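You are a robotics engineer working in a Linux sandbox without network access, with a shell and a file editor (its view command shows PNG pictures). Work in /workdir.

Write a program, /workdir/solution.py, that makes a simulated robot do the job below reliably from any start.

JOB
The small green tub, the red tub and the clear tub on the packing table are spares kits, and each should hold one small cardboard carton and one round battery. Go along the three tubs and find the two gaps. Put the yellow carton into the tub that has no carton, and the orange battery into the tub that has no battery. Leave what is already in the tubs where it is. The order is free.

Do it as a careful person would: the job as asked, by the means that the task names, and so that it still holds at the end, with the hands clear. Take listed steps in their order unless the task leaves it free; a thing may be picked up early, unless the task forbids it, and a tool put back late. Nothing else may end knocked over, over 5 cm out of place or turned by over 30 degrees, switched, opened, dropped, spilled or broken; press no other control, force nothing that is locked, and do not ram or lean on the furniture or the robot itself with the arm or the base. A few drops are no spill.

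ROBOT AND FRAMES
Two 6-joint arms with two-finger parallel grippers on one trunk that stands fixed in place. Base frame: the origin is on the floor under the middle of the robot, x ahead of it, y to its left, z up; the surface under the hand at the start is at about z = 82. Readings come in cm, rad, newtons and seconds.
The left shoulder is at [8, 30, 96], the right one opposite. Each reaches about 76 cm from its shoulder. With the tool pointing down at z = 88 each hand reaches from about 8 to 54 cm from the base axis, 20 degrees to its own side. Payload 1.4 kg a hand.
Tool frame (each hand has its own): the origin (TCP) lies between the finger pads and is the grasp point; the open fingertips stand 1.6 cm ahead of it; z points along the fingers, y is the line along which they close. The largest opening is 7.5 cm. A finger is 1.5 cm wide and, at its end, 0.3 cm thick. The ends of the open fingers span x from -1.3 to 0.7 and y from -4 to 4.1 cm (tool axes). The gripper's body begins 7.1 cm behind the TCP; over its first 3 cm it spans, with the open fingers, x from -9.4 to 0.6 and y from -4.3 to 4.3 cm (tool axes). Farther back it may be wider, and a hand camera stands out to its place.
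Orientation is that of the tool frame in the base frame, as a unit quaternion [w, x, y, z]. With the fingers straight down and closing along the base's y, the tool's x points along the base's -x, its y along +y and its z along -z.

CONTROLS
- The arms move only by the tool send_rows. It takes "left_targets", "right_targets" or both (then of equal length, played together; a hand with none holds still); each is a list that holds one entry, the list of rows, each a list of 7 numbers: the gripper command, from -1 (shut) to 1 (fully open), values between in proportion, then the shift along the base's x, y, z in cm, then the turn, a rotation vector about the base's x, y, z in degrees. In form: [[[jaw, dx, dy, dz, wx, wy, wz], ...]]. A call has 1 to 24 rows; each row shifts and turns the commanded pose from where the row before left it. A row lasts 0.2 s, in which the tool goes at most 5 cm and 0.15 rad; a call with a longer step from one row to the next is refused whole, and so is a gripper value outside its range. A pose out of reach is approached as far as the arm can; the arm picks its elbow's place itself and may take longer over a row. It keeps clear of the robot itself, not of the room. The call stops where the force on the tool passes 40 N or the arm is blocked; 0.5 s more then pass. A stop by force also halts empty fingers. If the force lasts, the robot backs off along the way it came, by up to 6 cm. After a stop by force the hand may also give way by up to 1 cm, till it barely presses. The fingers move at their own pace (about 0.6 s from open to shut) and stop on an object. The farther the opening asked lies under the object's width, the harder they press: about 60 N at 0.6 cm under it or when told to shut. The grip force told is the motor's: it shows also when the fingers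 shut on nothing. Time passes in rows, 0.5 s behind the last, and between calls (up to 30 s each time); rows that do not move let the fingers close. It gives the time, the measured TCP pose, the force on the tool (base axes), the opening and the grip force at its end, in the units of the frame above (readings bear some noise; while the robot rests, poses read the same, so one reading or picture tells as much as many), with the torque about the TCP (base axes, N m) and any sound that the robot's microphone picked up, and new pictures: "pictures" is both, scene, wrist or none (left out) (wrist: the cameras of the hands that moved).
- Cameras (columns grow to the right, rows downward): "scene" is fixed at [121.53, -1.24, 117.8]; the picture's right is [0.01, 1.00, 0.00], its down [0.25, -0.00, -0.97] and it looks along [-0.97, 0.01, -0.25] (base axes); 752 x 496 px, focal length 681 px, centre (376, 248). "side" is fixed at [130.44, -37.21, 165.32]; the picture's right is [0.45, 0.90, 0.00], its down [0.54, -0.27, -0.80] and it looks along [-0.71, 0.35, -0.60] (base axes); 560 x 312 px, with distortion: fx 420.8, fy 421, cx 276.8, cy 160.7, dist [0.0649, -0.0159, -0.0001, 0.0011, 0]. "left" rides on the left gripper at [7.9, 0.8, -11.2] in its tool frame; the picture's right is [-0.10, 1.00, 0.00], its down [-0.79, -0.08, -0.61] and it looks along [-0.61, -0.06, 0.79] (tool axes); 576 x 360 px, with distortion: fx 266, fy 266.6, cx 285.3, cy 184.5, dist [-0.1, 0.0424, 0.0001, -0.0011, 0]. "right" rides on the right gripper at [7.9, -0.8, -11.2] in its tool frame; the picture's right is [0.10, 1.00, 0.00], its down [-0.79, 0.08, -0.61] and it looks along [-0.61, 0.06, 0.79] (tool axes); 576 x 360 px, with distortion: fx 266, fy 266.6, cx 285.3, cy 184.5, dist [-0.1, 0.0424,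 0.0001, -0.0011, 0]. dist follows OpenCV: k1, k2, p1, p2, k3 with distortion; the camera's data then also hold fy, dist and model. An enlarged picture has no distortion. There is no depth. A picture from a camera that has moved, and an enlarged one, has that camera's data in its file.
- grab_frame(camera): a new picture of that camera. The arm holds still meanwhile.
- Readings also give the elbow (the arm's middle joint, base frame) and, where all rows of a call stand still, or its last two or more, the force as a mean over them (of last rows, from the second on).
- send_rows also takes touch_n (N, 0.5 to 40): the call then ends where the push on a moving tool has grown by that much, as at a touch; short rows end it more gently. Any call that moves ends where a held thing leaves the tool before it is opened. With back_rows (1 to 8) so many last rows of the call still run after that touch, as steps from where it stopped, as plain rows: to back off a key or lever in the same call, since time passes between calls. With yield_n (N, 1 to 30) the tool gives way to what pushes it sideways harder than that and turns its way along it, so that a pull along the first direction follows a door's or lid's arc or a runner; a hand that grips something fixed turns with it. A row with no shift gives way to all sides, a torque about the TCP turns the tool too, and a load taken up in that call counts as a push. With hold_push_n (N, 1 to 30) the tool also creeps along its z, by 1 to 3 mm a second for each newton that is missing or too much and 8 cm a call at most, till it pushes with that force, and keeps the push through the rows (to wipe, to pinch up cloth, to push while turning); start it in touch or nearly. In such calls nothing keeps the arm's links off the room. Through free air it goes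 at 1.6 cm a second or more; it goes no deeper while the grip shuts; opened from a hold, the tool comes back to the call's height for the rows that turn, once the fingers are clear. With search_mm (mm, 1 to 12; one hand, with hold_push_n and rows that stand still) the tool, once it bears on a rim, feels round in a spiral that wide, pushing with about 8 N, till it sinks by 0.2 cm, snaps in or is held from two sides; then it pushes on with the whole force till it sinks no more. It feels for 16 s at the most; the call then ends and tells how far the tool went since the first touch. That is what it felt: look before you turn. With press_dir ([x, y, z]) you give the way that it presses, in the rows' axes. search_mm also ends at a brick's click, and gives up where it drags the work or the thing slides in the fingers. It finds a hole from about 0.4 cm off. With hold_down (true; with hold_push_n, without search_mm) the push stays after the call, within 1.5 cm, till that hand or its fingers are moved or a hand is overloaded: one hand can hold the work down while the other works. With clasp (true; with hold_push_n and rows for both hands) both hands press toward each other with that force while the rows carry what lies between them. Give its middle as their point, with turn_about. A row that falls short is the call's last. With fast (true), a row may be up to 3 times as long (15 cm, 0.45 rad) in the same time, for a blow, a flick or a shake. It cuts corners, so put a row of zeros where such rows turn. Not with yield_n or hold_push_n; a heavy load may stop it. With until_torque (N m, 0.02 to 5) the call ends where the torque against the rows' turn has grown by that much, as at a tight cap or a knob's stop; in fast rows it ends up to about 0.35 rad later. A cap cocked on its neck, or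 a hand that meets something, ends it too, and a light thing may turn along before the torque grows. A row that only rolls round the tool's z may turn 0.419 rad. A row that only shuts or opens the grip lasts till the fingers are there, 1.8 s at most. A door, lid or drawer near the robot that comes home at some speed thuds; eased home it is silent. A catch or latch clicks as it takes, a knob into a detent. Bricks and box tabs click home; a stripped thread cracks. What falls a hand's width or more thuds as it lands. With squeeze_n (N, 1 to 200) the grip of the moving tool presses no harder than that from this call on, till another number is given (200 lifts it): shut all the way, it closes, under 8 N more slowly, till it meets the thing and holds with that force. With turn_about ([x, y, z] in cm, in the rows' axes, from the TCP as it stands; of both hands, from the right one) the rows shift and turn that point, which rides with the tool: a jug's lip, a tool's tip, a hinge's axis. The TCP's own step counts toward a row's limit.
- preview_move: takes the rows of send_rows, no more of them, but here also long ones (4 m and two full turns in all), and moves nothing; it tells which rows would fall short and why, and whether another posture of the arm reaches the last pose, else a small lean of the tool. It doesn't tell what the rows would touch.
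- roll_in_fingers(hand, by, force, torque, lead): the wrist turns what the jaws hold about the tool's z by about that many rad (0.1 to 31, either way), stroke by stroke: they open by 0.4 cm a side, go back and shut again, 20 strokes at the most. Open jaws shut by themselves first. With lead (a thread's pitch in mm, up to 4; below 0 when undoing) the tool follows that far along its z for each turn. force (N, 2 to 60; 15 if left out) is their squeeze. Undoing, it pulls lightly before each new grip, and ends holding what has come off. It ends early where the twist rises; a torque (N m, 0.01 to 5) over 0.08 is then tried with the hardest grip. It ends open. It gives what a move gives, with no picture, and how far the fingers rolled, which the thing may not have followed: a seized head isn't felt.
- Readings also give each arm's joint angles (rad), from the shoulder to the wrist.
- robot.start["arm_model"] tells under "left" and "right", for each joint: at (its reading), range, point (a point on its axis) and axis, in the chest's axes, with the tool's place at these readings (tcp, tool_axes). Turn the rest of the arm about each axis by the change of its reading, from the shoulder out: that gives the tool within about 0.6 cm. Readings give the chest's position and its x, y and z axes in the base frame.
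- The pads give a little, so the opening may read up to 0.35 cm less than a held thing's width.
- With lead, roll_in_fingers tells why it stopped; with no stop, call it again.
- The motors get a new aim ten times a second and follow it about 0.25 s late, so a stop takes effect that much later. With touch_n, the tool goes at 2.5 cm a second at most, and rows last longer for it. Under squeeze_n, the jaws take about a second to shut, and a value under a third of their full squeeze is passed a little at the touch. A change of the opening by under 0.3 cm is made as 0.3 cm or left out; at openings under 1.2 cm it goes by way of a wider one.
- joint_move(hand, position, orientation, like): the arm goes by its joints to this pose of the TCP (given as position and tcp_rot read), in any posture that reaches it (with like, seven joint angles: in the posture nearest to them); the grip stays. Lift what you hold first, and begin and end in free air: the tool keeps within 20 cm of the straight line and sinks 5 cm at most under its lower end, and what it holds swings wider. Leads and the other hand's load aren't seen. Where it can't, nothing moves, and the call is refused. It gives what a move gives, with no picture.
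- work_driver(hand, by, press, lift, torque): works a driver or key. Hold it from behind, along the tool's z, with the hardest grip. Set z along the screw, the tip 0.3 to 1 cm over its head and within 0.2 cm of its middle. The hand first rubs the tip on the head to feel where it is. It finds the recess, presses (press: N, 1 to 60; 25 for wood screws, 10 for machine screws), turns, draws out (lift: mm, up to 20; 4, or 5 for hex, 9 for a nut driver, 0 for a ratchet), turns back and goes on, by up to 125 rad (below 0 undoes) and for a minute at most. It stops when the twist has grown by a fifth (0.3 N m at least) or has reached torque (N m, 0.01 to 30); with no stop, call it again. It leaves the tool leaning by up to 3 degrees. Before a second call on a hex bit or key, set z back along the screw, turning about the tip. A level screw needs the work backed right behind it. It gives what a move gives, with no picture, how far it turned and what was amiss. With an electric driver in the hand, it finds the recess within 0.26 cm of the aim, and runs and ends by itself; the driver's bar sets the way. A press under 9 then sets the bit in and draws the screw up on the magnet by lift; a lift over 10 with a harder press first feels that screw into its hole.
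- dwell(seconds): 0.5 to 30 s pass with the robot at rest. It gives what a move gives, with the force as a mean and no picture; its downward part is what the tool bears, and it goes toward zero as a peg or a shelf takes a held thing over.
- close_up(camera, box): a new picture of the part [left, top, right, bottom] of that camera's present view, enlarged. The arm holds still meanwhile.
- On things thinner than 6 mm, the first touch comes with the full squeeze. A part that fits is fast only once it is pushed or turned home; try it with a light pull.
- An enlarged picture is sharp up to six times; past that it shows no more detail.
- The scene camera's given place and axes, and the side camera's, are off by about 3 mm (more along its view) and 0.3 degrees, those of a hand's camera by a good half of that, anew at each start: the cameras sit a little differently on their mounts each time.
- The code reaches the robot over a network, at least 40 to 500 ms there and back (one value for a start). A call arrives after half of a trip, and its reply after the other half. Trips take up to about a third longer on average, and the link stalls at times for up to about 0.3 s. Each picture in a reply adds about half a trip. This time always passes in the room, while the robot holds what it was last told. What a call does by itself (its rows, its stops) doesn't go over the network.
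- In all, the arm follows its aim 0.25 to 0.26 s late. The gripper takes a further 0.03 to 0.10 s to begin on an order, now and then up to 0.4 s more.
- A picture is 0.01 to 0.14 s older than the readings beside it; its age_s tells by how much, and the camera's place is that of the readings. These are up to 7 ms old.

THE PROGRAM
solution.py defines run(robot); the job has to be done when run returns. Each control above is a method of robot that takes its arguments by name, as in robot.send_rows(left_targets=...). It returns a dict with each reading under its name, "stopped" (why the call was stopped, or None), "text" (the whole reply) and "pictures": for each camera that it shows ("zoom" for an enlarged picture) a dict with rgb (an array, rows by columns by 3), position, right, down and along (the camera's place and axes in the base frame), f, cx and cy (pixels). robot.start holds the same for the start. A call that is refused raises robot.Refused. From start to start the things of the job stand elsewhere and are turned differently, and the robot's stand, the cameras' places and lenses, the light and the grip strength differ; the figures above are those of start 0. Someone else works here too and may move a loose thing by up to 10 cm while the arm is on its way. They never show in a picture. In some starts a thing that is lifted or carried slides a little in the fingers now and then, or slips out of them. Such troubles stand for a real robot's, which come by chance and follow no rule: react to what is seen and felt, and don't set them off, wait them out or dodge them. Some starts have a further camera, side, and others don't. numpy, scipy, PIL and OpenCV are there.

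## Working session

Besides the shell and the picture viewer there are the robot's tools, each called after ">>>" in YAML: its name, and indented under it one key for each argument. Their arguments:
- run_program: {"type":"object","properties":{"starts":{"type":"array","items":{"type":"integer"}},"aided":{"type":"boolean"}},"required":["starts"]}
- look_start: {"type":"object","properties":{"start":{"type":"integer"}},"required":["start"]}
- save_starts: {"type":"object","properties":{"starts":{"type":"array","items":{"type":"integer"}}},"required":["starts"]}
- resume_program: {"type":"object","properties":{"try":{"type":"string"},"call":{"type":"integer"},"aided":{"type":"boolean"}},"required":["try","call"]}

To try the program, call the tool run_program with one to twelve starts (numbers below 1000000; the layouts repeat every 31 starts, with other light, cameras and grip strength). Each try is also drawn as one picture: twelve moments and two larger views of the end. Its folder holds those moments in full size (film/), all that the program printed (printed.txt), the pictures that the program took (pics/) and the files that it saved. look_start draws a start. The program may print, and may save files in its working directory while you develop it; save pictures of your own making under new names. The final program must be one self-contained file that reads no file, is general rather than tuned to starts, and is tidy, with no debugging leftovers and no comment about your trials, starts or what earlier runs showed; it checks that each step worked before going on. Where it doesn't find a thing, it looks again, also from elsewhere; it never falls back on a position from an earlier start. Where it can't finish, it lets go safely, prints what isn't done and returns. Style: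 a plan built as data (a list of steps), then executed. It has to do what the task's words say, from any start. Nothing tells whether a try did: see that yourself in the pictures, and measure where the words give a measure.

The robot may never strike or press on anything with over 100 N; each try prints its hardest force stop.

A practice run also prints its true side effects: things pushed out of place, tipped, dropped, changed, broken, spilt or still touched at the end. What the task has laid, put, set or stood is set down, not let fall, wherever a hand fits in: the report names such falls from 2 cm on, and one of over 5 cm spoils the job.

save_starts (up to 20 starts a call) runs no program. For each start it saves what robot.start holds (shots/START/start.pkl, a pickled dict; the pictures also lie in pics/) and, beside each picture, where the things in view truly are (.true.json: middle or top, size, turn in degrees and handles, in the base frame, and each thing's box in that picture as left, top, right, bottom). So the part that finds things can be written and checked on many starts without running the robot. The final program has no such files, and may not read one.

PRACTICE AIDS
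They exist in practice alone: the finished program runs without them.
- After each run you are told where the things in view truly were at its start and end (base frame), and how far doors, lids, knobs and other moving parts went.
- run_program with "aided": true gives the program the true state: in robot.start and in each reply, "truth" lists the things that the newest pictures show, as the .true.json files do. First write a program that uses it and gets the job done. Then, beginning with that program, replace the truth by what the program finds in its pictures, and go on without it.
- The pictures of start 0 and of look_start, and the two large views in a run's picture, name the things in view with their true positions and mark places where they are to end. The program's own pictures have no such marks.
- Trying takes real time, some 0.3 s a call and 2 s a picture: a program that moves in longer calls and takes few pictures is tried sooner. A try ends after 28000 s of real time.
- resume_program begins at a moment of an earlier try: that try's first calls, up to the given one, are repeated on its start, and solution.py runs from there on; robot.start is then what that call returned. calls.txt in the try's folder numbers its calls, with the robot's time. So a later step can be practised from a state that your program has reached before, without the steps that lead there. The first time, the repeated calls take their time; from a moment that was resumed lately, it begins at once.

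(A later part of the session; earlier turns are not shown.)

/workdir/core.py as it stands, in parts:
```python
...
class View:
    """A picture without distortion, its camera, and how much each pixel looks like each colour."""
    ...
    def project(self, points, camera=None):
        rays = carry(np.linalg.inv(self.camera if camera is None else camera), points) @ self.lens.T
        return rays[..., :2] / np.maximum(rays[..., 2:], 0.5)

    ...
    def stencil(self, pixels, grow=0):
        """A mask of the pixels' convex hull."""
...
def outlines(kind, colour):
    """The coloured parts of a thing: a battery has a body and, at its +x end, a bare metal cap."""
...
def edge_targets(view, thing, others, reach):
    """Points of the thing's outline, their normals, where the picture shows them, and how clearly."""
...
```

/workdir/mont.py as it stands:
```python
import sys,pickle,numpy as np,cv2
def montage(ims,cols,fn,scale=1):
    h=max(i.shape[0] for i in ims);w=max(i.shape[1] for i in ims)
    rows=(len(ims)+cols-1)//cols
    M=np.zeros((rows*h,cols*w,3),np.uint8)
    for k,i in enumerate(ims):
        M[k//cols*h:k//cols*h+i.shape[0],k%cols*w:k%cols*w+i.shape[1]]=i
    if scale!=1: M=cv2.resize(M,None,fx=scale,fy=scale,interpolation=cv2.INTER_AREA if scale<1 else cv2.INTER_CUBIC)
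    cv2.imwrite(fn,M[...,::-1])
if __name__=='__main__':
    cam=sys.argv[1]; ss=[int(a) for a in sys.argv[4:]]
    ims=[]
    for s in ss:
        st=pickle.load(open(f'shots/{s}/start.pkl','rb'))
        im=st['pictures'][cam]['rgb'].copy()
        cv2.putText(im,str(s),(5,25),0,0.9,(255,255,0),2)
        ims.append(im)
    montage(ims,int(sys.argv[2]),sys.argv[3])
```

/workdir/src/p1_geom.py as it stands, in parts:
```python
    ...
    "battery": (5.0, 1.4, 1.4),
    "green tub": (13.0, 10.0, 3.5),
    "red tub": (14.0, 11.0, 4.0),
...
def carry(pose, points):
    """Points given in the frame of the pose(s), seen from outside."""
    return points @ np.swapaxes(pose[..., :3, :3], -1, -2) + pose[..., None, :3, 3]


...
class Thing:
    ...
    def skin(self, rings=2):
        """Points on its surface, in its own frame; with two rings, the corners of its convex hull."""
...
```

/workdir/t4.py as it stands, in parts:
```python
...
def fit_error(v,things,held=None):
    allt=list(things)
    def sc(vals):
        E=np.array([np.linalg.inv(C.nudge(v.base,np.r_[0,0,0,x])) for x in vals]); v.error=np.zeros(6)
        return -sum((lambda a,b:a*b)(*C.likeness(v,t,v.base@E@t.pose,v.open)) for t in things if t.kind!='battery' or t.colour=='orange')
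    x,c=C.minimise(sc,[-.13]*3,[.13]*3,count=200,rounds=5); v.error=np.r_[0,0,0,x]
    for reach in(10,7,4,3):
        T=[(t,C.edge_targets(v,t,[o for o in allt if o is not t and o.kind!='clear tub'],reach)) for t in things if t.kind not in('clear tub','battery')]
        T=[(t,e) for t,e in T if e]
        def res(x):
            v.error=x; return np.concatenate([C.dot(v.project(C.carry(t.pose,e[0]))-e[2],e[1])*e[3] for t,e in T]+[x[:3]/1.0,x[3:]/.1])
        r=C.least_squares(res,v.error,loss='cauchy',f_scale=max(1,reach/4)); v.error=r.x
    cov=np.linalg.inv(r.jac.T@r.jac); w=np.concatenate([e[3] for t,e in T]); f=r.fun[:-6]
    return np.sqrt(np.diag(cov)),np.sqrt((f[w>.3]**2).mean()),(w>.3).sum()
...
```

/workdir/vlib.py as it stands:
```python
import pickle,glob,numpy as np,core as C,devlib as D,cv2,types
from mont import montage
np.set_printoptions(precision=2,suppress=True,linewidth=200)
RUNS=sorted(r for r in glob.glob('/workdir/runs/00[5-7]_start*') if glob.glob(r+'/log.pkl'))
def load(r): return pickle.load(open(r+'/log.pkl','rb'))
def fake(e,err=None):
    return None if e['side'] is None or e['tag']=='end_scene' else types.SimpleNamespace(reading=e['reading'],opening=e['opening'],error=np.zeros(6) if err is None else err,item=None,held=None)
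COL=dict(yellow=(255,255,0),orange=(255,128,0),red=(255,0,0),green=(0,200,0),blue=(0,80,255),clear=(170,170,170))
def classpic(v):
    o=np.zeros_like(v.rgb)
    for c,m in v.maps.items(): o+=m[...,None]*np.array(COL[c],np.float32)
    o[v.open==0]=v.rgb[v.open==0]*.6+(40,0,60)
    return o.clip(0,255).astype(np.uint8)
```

View /workdir/v/a.png

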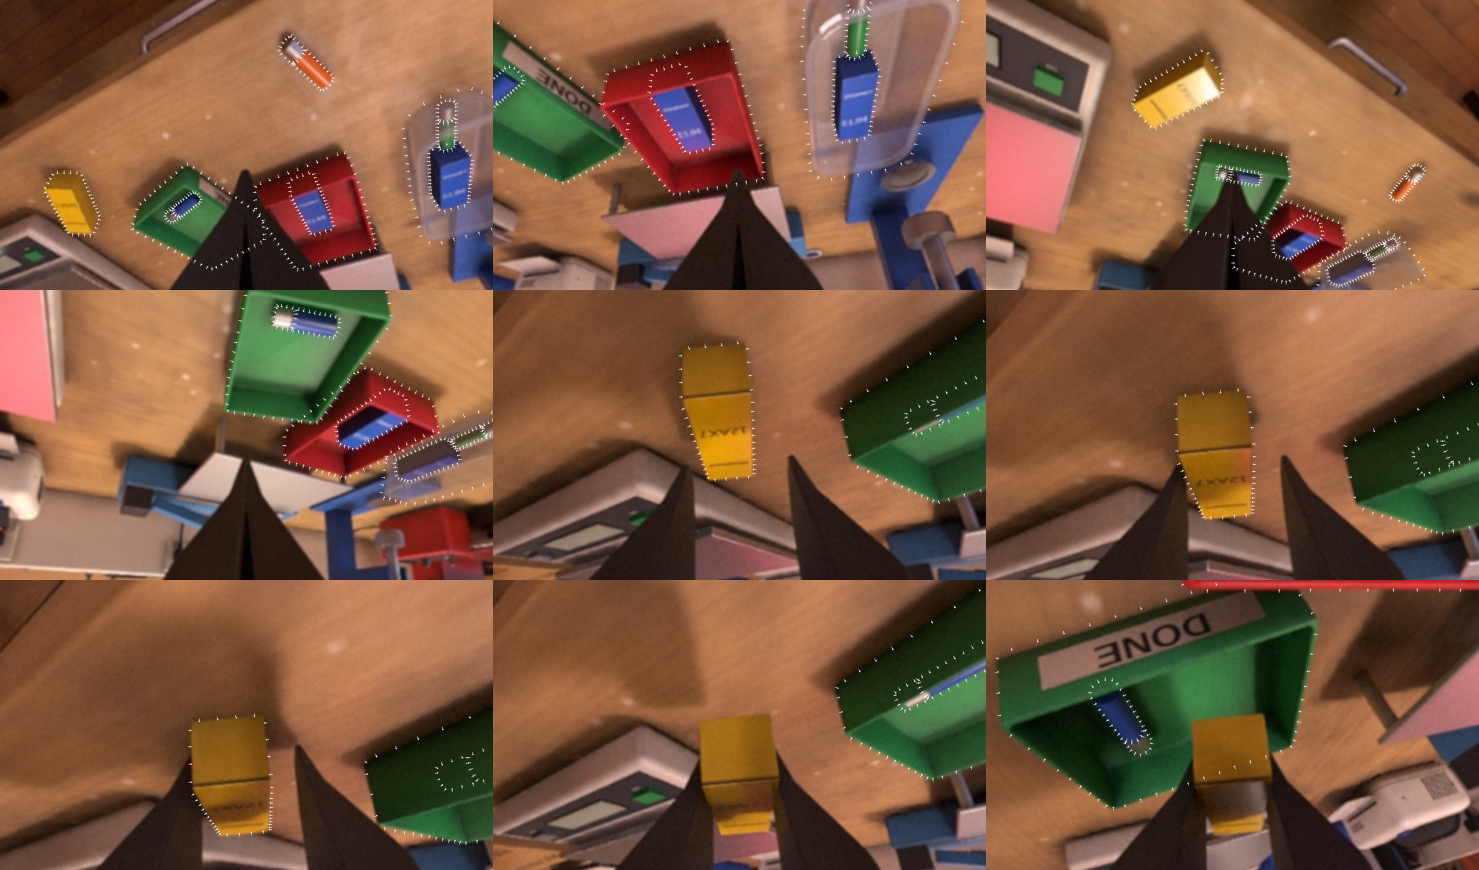

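```bash
cd /workdir; python - <<'E'
from vlib import *
O=pickle.load(open('v/err.pkl','rb'))
k=np.r_[1,1,1,57.3,57.3,57.3]
for r in (RUNS[4],RUNS[6],RUNS[10]):
  print(r)
  for side in('left','right'):
    for o in O:
        if o['run']==r and o['side']==side:
            R=o['reading'][:3,:3]
            print(side[0],'%-11s'%o['tag'],o['err']*k,'tool',R.T@o['err'][3:]*57.3,'sd %.2f %.2f'%(o['sd'][:3].max(),o['sd'][3:].max()*57.3),'rms %.2f n%d'%(o['rms'],o['n']))
G=[o for o in O if o['sd'][:3].max()<.25]
print(len(G),len(O),np.std([o['err']*k for o in G],0),np.mean([o['err']*k for o in G],0),np.median([o['rms'] for o in G]))
E
```

```text
/workdir/runs/007_start1
l survey      [ 0.21  0.08 -0.6   1.24  0.92  1.03] tool [-1.01  1.31 -0.84] sd 0.16 0.47 rms 0.34 n154
l survey      [ 0.2   0.09 -0.62 -0.1   1.45  0.65] tool [ 0.03  1.41 -0.74] sd 0.11 0.38 rms 0.37 n146
l pick_hover  [ 0.64  0.3  -1.21  0.56 -0.58  1.17] tool [-1.29 -0.22 -0.57] sd 0.07 0.35 rms 0.59 n71
l pick_near   [ 0.77  0.24 -1.12  0.46 -0.47  1.23] tool [-1.2  -0.18 -0.69] sd 0.07 0.31 rms 0.75 n60
l pick_down   [ 0.64  0.11 -1.15  0.91  0.19  0.92] tool [-1.08  0.62 -0.38] sd 0.07 0.30 rms 0.55 n55
l lifted      [-0.89  0.54 -0.07  0.5   1.95 -0.35] tool [0.65 1.94 0.  ] sd 0.47 0.91 rms 0.51 n32
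l place_hover [ 0.08 -0.13 -0.73  1.53  2.2   0.96] tool [ 1.25  2.29 -1.14] sd 0.04 0.29 rms 0.30 n42
l place_near  [ 0.04 -0.08 -0.8   1.29  1.7   1.28] tool [ 0.67  2.03 -1.28] sd 0.03 0.26 rms 0.56 n41
l check       [-0.04  0.27 -0.74  0.61  0.79  1.15] tool [-0.74  0.98 -0.89] sd 0.13 0.48 rms 0.57 n126
l pick_hover  [ 0.26 -0.11 -0.89  1.66 -0.72  2.6 ] tool [-1.77 -1.48 -2.16] sd 0.25 0.65 rms 0.39 n55
l pick_near   [-0.09 -0.03 -0.56  2.45 -0.53  3.05] tool [-2.65 -1.67 -2.4 ] sd 0.30 0.71 rms 0.34 n43
l pick_down   [-0.12  0.67  0.17  2.19  1.96  1.15] tool [-3.01  0.83 -0.47] sd 0.36 0.61 rms 0.55 n35
l lifted      [ 0.32  0.01 -1.02  1.48 -0.35  2.18] tool [-1.65 -1.02 -1.82] sd 0.18 0.54 rms 0.44 n69
l place_hover [ 0.6   0.07 -0.76  0.39  2.34  1.1 ] tool [-0.6   2.48 -0.58] sd 0.06 0.25 rms 0.31 n44
l place_near  [ 0.64  0.06 -0.8   0.35  2.1   1.15] tool [-0.64  2.24 -0.65] sd 0.05 0.18 rms 0.25 n43
l check       [ 0.44  0.17 -0.65  0.36  1.83  0.99] tool [-0.47  1.86 -0.88] sd 0.12 0.36 rms 0.35 n149
r survey      [ 0.03  0.51  0.2   1.72 -0.8  -3.27] tool [-0.29 -1.54  3.44] sd 0.38 1.32 rms 0.47 n113
r survey      [-0.14  0.14  1.09  1.92  0.17 -2.29] tool [-0.3  -0.69  2.9 ] sd 0.17 0.54 rms 0.48 n115
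/workdir/runs/007_start20
l survey      [-0.13 -0.55  0.42 -0.35 -4.56  0.48] tool [-1.43 -4.37 -0.15] sd 0.15 0.33 rms 0.29 n176
l survey      [-0.6  -0.53  0.79  0.55 -4.92  0.9 ] tool [-1.65 -4.75 -0.21] sd 0.15 0.41 rms 0.33 n131
l pick_hover  [ 0.19 -0.31  0.44 -0.17 -4.93 -0.08] tool [ 3.9  -2.8  -1.12] sd 0.33 0.58 rms 0.36 n37
l pick_near   [ 0.22 -0.26  0.47 -0.37 -4.85 -0.82] tool [ 4.17 -2.59 -0.45] sd 0.52 0.80 rms 0.28 n31
l pick_down   [ 0.46 -0.25  0.2  -0.13 -5.49 -0.58] tool [ 4.43 -3.21 -0.78] sd 0.77 1.01 rms 0.35 n28
l lifted      [ 0.2  -0.44  0.31  0.09 -5.    0.02] tool [ 3.76 -3.07 -1.21] sd 0.28 0.51 rms 0.19 n39
l place_hover [-0.78 -0.51  1.04 -0.43 -3.97  0.62] tool [-3.53 -1.75  0.93] sd 0.04 0.25 rms 0.43 n115
l place_near  [-0.7  -0.46  1.09 -0.62 -3.94  0.69] tool [-3.51 -1.87  0.78] sd 0.03 0.21 rms 0.47 n89
l check       [-0.43 -0.55  1.   -0.54 -4.37  0.72] tool [-1.52 -4.19  0.12] sd 0.16 0.41 rms 0.42 n134
r survey      [-0.39 -0.45  0.02 -0.9   0.6   2.49] tool [-0.13  0.96 -2.53] sd 0.23 0.71 rms 0.61 n99
r survey      [-0.24 -0.54 -0.24 -1.41  0.69  3.3 ] tool [-0.93  1.23 -3.32] sd 0.15 0.52 rms 0.59 n103
r pick_hover  [-0.   -0.59  0.27 -1.2   0.42  2.21] tool [-0.97  1.08 -2.1 ] sd 0.16 0.31 rms 0.47 n87
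r pick_hover  [ 0.17 -0.67  0.05 -1.02  0.13  2.  ] tool [-0.78  1.06 -1.83] sd 0.08 0.24 rms 0.49 n95
r pick_near   [ 0.17 -0.77  0.12 -1.07  0.41  2.15] tool [-1.08  1.13 -1.86] sd 0.07 0.22 rms 0.46 n88
r pick_down   [ 0.11 -0.67  0.17 -0.65  0.69  2.27] tool [-1.43  0.73 -1.86] sd 0.05 0.23 rms 0.58 n81
r lifted      [ 0.11 -0.57 -0.04 -0.7   0.34  2.1 ] tool [-1.02  0.77 -1.84] sd 0.20 0.39 rms 0.56 n67
r place_hover [ 0.28 -0.54  0.2   0.35  1.76  2.32] tool [-2.33 -1.08 -1.42] sd 0.12 0.83 rms 0.54 n58
r place_near  [ 0.11 -0.42  0.1   0.43  0.89  2.33] tool [-1.54 -1.   -1.75] sd 0.05 0.52 rms 0.59 n48
r check       [-0.49 -0.45  0.05 -0.96  0.81  2.48] tool [-0.42  1.05 -2.54] sd 0.15 0.49 rms 0.48 n154
/workdir/runs/007_start53
l survey      [-0.05  0.3  -0.08  0.59  1.13  1.98] tool [-0.56  1.27 -1.91] sd 0.36 0.74 rms 0.22 n94
l survey      [-0.27 -0.05 -0.13  0.06  1.36  1.94] tool [-0.69  1.35 -1.82] sd 0.15 0.29 rms 0.33 n169
l pick_hover  [ 0.22  0.51 -0.41  0.63  0.69  1.8 ] tool [-1.62 -0.06 -1.22] sd 0.10 0.34 rms 0.43 n60
l pick_near   [ 0.17  0.42 -0.43  0.75  0.89  1.87] tool [-1.85 -0.01 -1.2 ] sd 0.09 0.36 rms 0.37 n54
l pick_down   [ 0.22  0.46 -0.28  0.68  0.84  1.83] tool [-1.79 -0.01 -1.15] sd 0.08 0.33 rms 0.27 n49
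l lifted      [ 0.12  0.37 -0.45  0.48  0.37  1.68] tool [-1.3  -0.25 -1.2 ] sd 0.11 0.33 rms 0.29 n74
l place_hover [-0.1   0.09 -0.52 -0.05  1.54  1.59] tool [-1.15  0.97 -1.62] sd 0.03 0.25 rms 0.41 n108
l place_near  [-0.07  0.12 -0.53 -0.08  1.73  1.46] tool [-1.07  1.19 -1.61] sd 0.03 0.24 rms 0.48 n96
l check       [-0.24  0.21 -0.57  0.03  1.25  1.96] tool [-0.96  1.16 -1.77] sd 0.11 0.35 rms 0.42 n160
r survey      [-0.23 -0.02  1.09 -0.64  0.31  3.28] tool [-0.42  0.58 -3.28] sd 0.37 0.61 rms 0.49 n88
r survey      [-0.46  0.22  0.14 -1.94 -1.63  3.33] tool [ 0.3  -0.63 -4.13] sd 0.17 0.53 rms 0.42 n113
r pick_hover  [-0.16 -0.26  0.22 -1.98 -1.38  2.67] tool [ 0.3  -0.32 -3.57] sd 0.07 0.21 rms 0.42 n121
r pick_hover  [ 0.02 -0.17  0.01 -1.95 -1.42  2.99] tool [ 0.15 -0.62 -3.79] sd 0.07 0.24 rms 0.51 n123
r pick_near   [ 0.   -0.22  0.05 -1.81 -1.07  3.17] tool [-0.15 -0.35 -3.79] sd 0.05 0.20 rms 0.47 n106
r pick_down   [-0.05 -0.22  0.08 -1.76 -0.9   3.18] tool [-0.23 -0.19 -3.73] sd 0.09 0.31 rms 0.45 n87
r lifted      [-0.12  0.08 -0.15 -2.1  -1.48  3.03] tool [ 0.37 -0.61 -3.91] sd 0.14 0.46 rms 0.47 n63
r place_hover [-0.44  0.25  0.13 -2.8  -0.25  2.23] tool [ 0.56 -0.31 -3.53] sd 0.04 0.29 rms 0.86 n59
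r place_near  [-0.44  0.1  -0.04 -2.82 -0.96  2.66] tool [-0.03 -0.77 -3.91] sd 0.04 0.30 rms 0.69 n64
r check       [-0.33 -0.12  0.3  -2.2  -0.94  2.96] tool [ 0.07 -0.39 -3.79] sd 0.15 0.43 rms 0.40 n147
165 214 [0.32 0.39 0.46 1.75 1.81 2.11] [-0.09 -0.05  0.06 -0.63 -0.37  0.51] 0.4144190930640869
```

```bash
cd /workdir; python - <<'E'
from vlib import *
import t4
# calibrate corner cuts and the taper against the logged pictures
O=pickle.load(open('v/err.pkl','rb')); O=[o for o in O if o['sd'][:3].max()<.18 and o['tag'] in('survey','check','pick_hover')]
logs={r:load(r) for r in RUNS}
V=[]
for o in O[::2]:
    e=logs[o['run']][o['i']]; v=C.View(e['pic'],fake(e,o['err'])); V.append((v,e['W']))
def ev(key,kind,size,corner):
    C.SIZES[kind]=size;C.CORNERS[kind]=corner;C.outlines.cache_clear();R=[];Wt=[]
    for v,W in V:
        t=W[key]; e=C.edge_targets(v,t,[o for o in W.values() if o is not t and o.kind!='clear tub'],6)
        if e: R.append(C.dot(v.project(C.carry(t.pose,e[0]))-e[2],e[1]));Wt.append(e[3])
    R,Wt=np.concatenate(R),np.concatenate(Wt);k=Wt>.4
    return '%.2f/%+.2f(%d)'%(np.mean(np.minimum(abs(R[k]),3)),np.mean(np.clip(R[k],-3,3)),k.sum())
for key,kind in(('green','green tub'),('red','red tub')):
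    print(kind,[ev(key,kind,C.SIZES[kind],(c,0)) for c in(0,.15,.3,.5,.7)])
for tp in(.4,.8,1.2,1.6):
    print('clear',tp,[ev('clear','clear tub',C.SIZES['clear tub'],(c,tp)) for c in(.6,1,1.4,1.8)])
print('carton',ev('carton','carton',C.SIZES['carton'],(0,0)))
for cap in(1.1,1.25,1.4,1.55):
    C.CAP_LENGTH=cap; print('battery',cap,ev('battery','battery',C.SIZES['battery'],(0,0)))
d=[]
for v,W in V:
    l=np.log(cv2.GaussianBlur(v.rgb,(0,0),.7)+6); g=l[...,2]-l[...,0]
    m=(v.stencil(v.project(C.carry(W['clear'].pose,W['clear'].skin()*.8)))>0)&(v.open>0)&(v.maps['blue']<.2)
    if m.sum()>2000: d.append(np.percentile(g[m]+.68,[10,50,90]))
print(np.array(d).T)
E
```

```text
green tub ['0.86/+0.75(908)', '0.80/+0.68(925)', '0.76/+0.61(933)', '0.80/+0.49(912)', '0.89/+0.37(912)']
red tub ['0.52/+0.32(1082)', '0.49/+0.26(1107)', '0.47/+0.16(1113)', '0.58/-0.01(1123)', '0.73/-0.15(1079)']
clear 0.4 ['1.77/+1.29(504)', '1.76/+1.35(511)', '1.71/+1.34(529)', '1.67/+1.13(555)']
clear 0.8 ['1.73/+1.34(601)', '1.70/+1.35(604)', '1.47/+1.11(590)', '1.34/+0.69(598)']
clear 1.2 ['1.58/+0.83(617)', '1.47/+0.68(601)', '1.30/+0.33(582)', '1.27/-0.03(576)']
clear 1.6 ['1.41/+0.55(567)', '1.31/+0.38(546)', '1.18/+0.00(524)', '1.17/-0.33(519)']
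carton 0.36/-0.06(706)
battery 1.1 1.39/+0.55(662)
battery 1.25 1.31/+0.58(666)
battery 1.4 1.22/+0.62(685)
battery 1.55 1.22/+0.61(687)
[[ 0.17  0.04  0.06  0.12  0.08  0.06  0.22  0.04  0.25  0.12  0.18  0.31 -0.   -0.5   0.35  0.36  0.28  0.16  0.05  0.39  0.16  0.11  0.32  0.12]
 [ 0.38  0.22  0.2   0.27  0.3   0.23  0.36  0.21  0.35  0.27  0.32  0.42  0.16  0.34  0.46  0.54  0.32  0.31  0.25  0.53  0.29  0.26  0.41  0.36]
 [ 0.56  0.4   0.42  0.43  0.57  0.48  0.5   0.42  0.51  0.43  0.45  0.51  0.42  0.55  0.65  0.63  0.41  0.49  0.36  0.61  0.42  0.47  0.58  0.56]]
```

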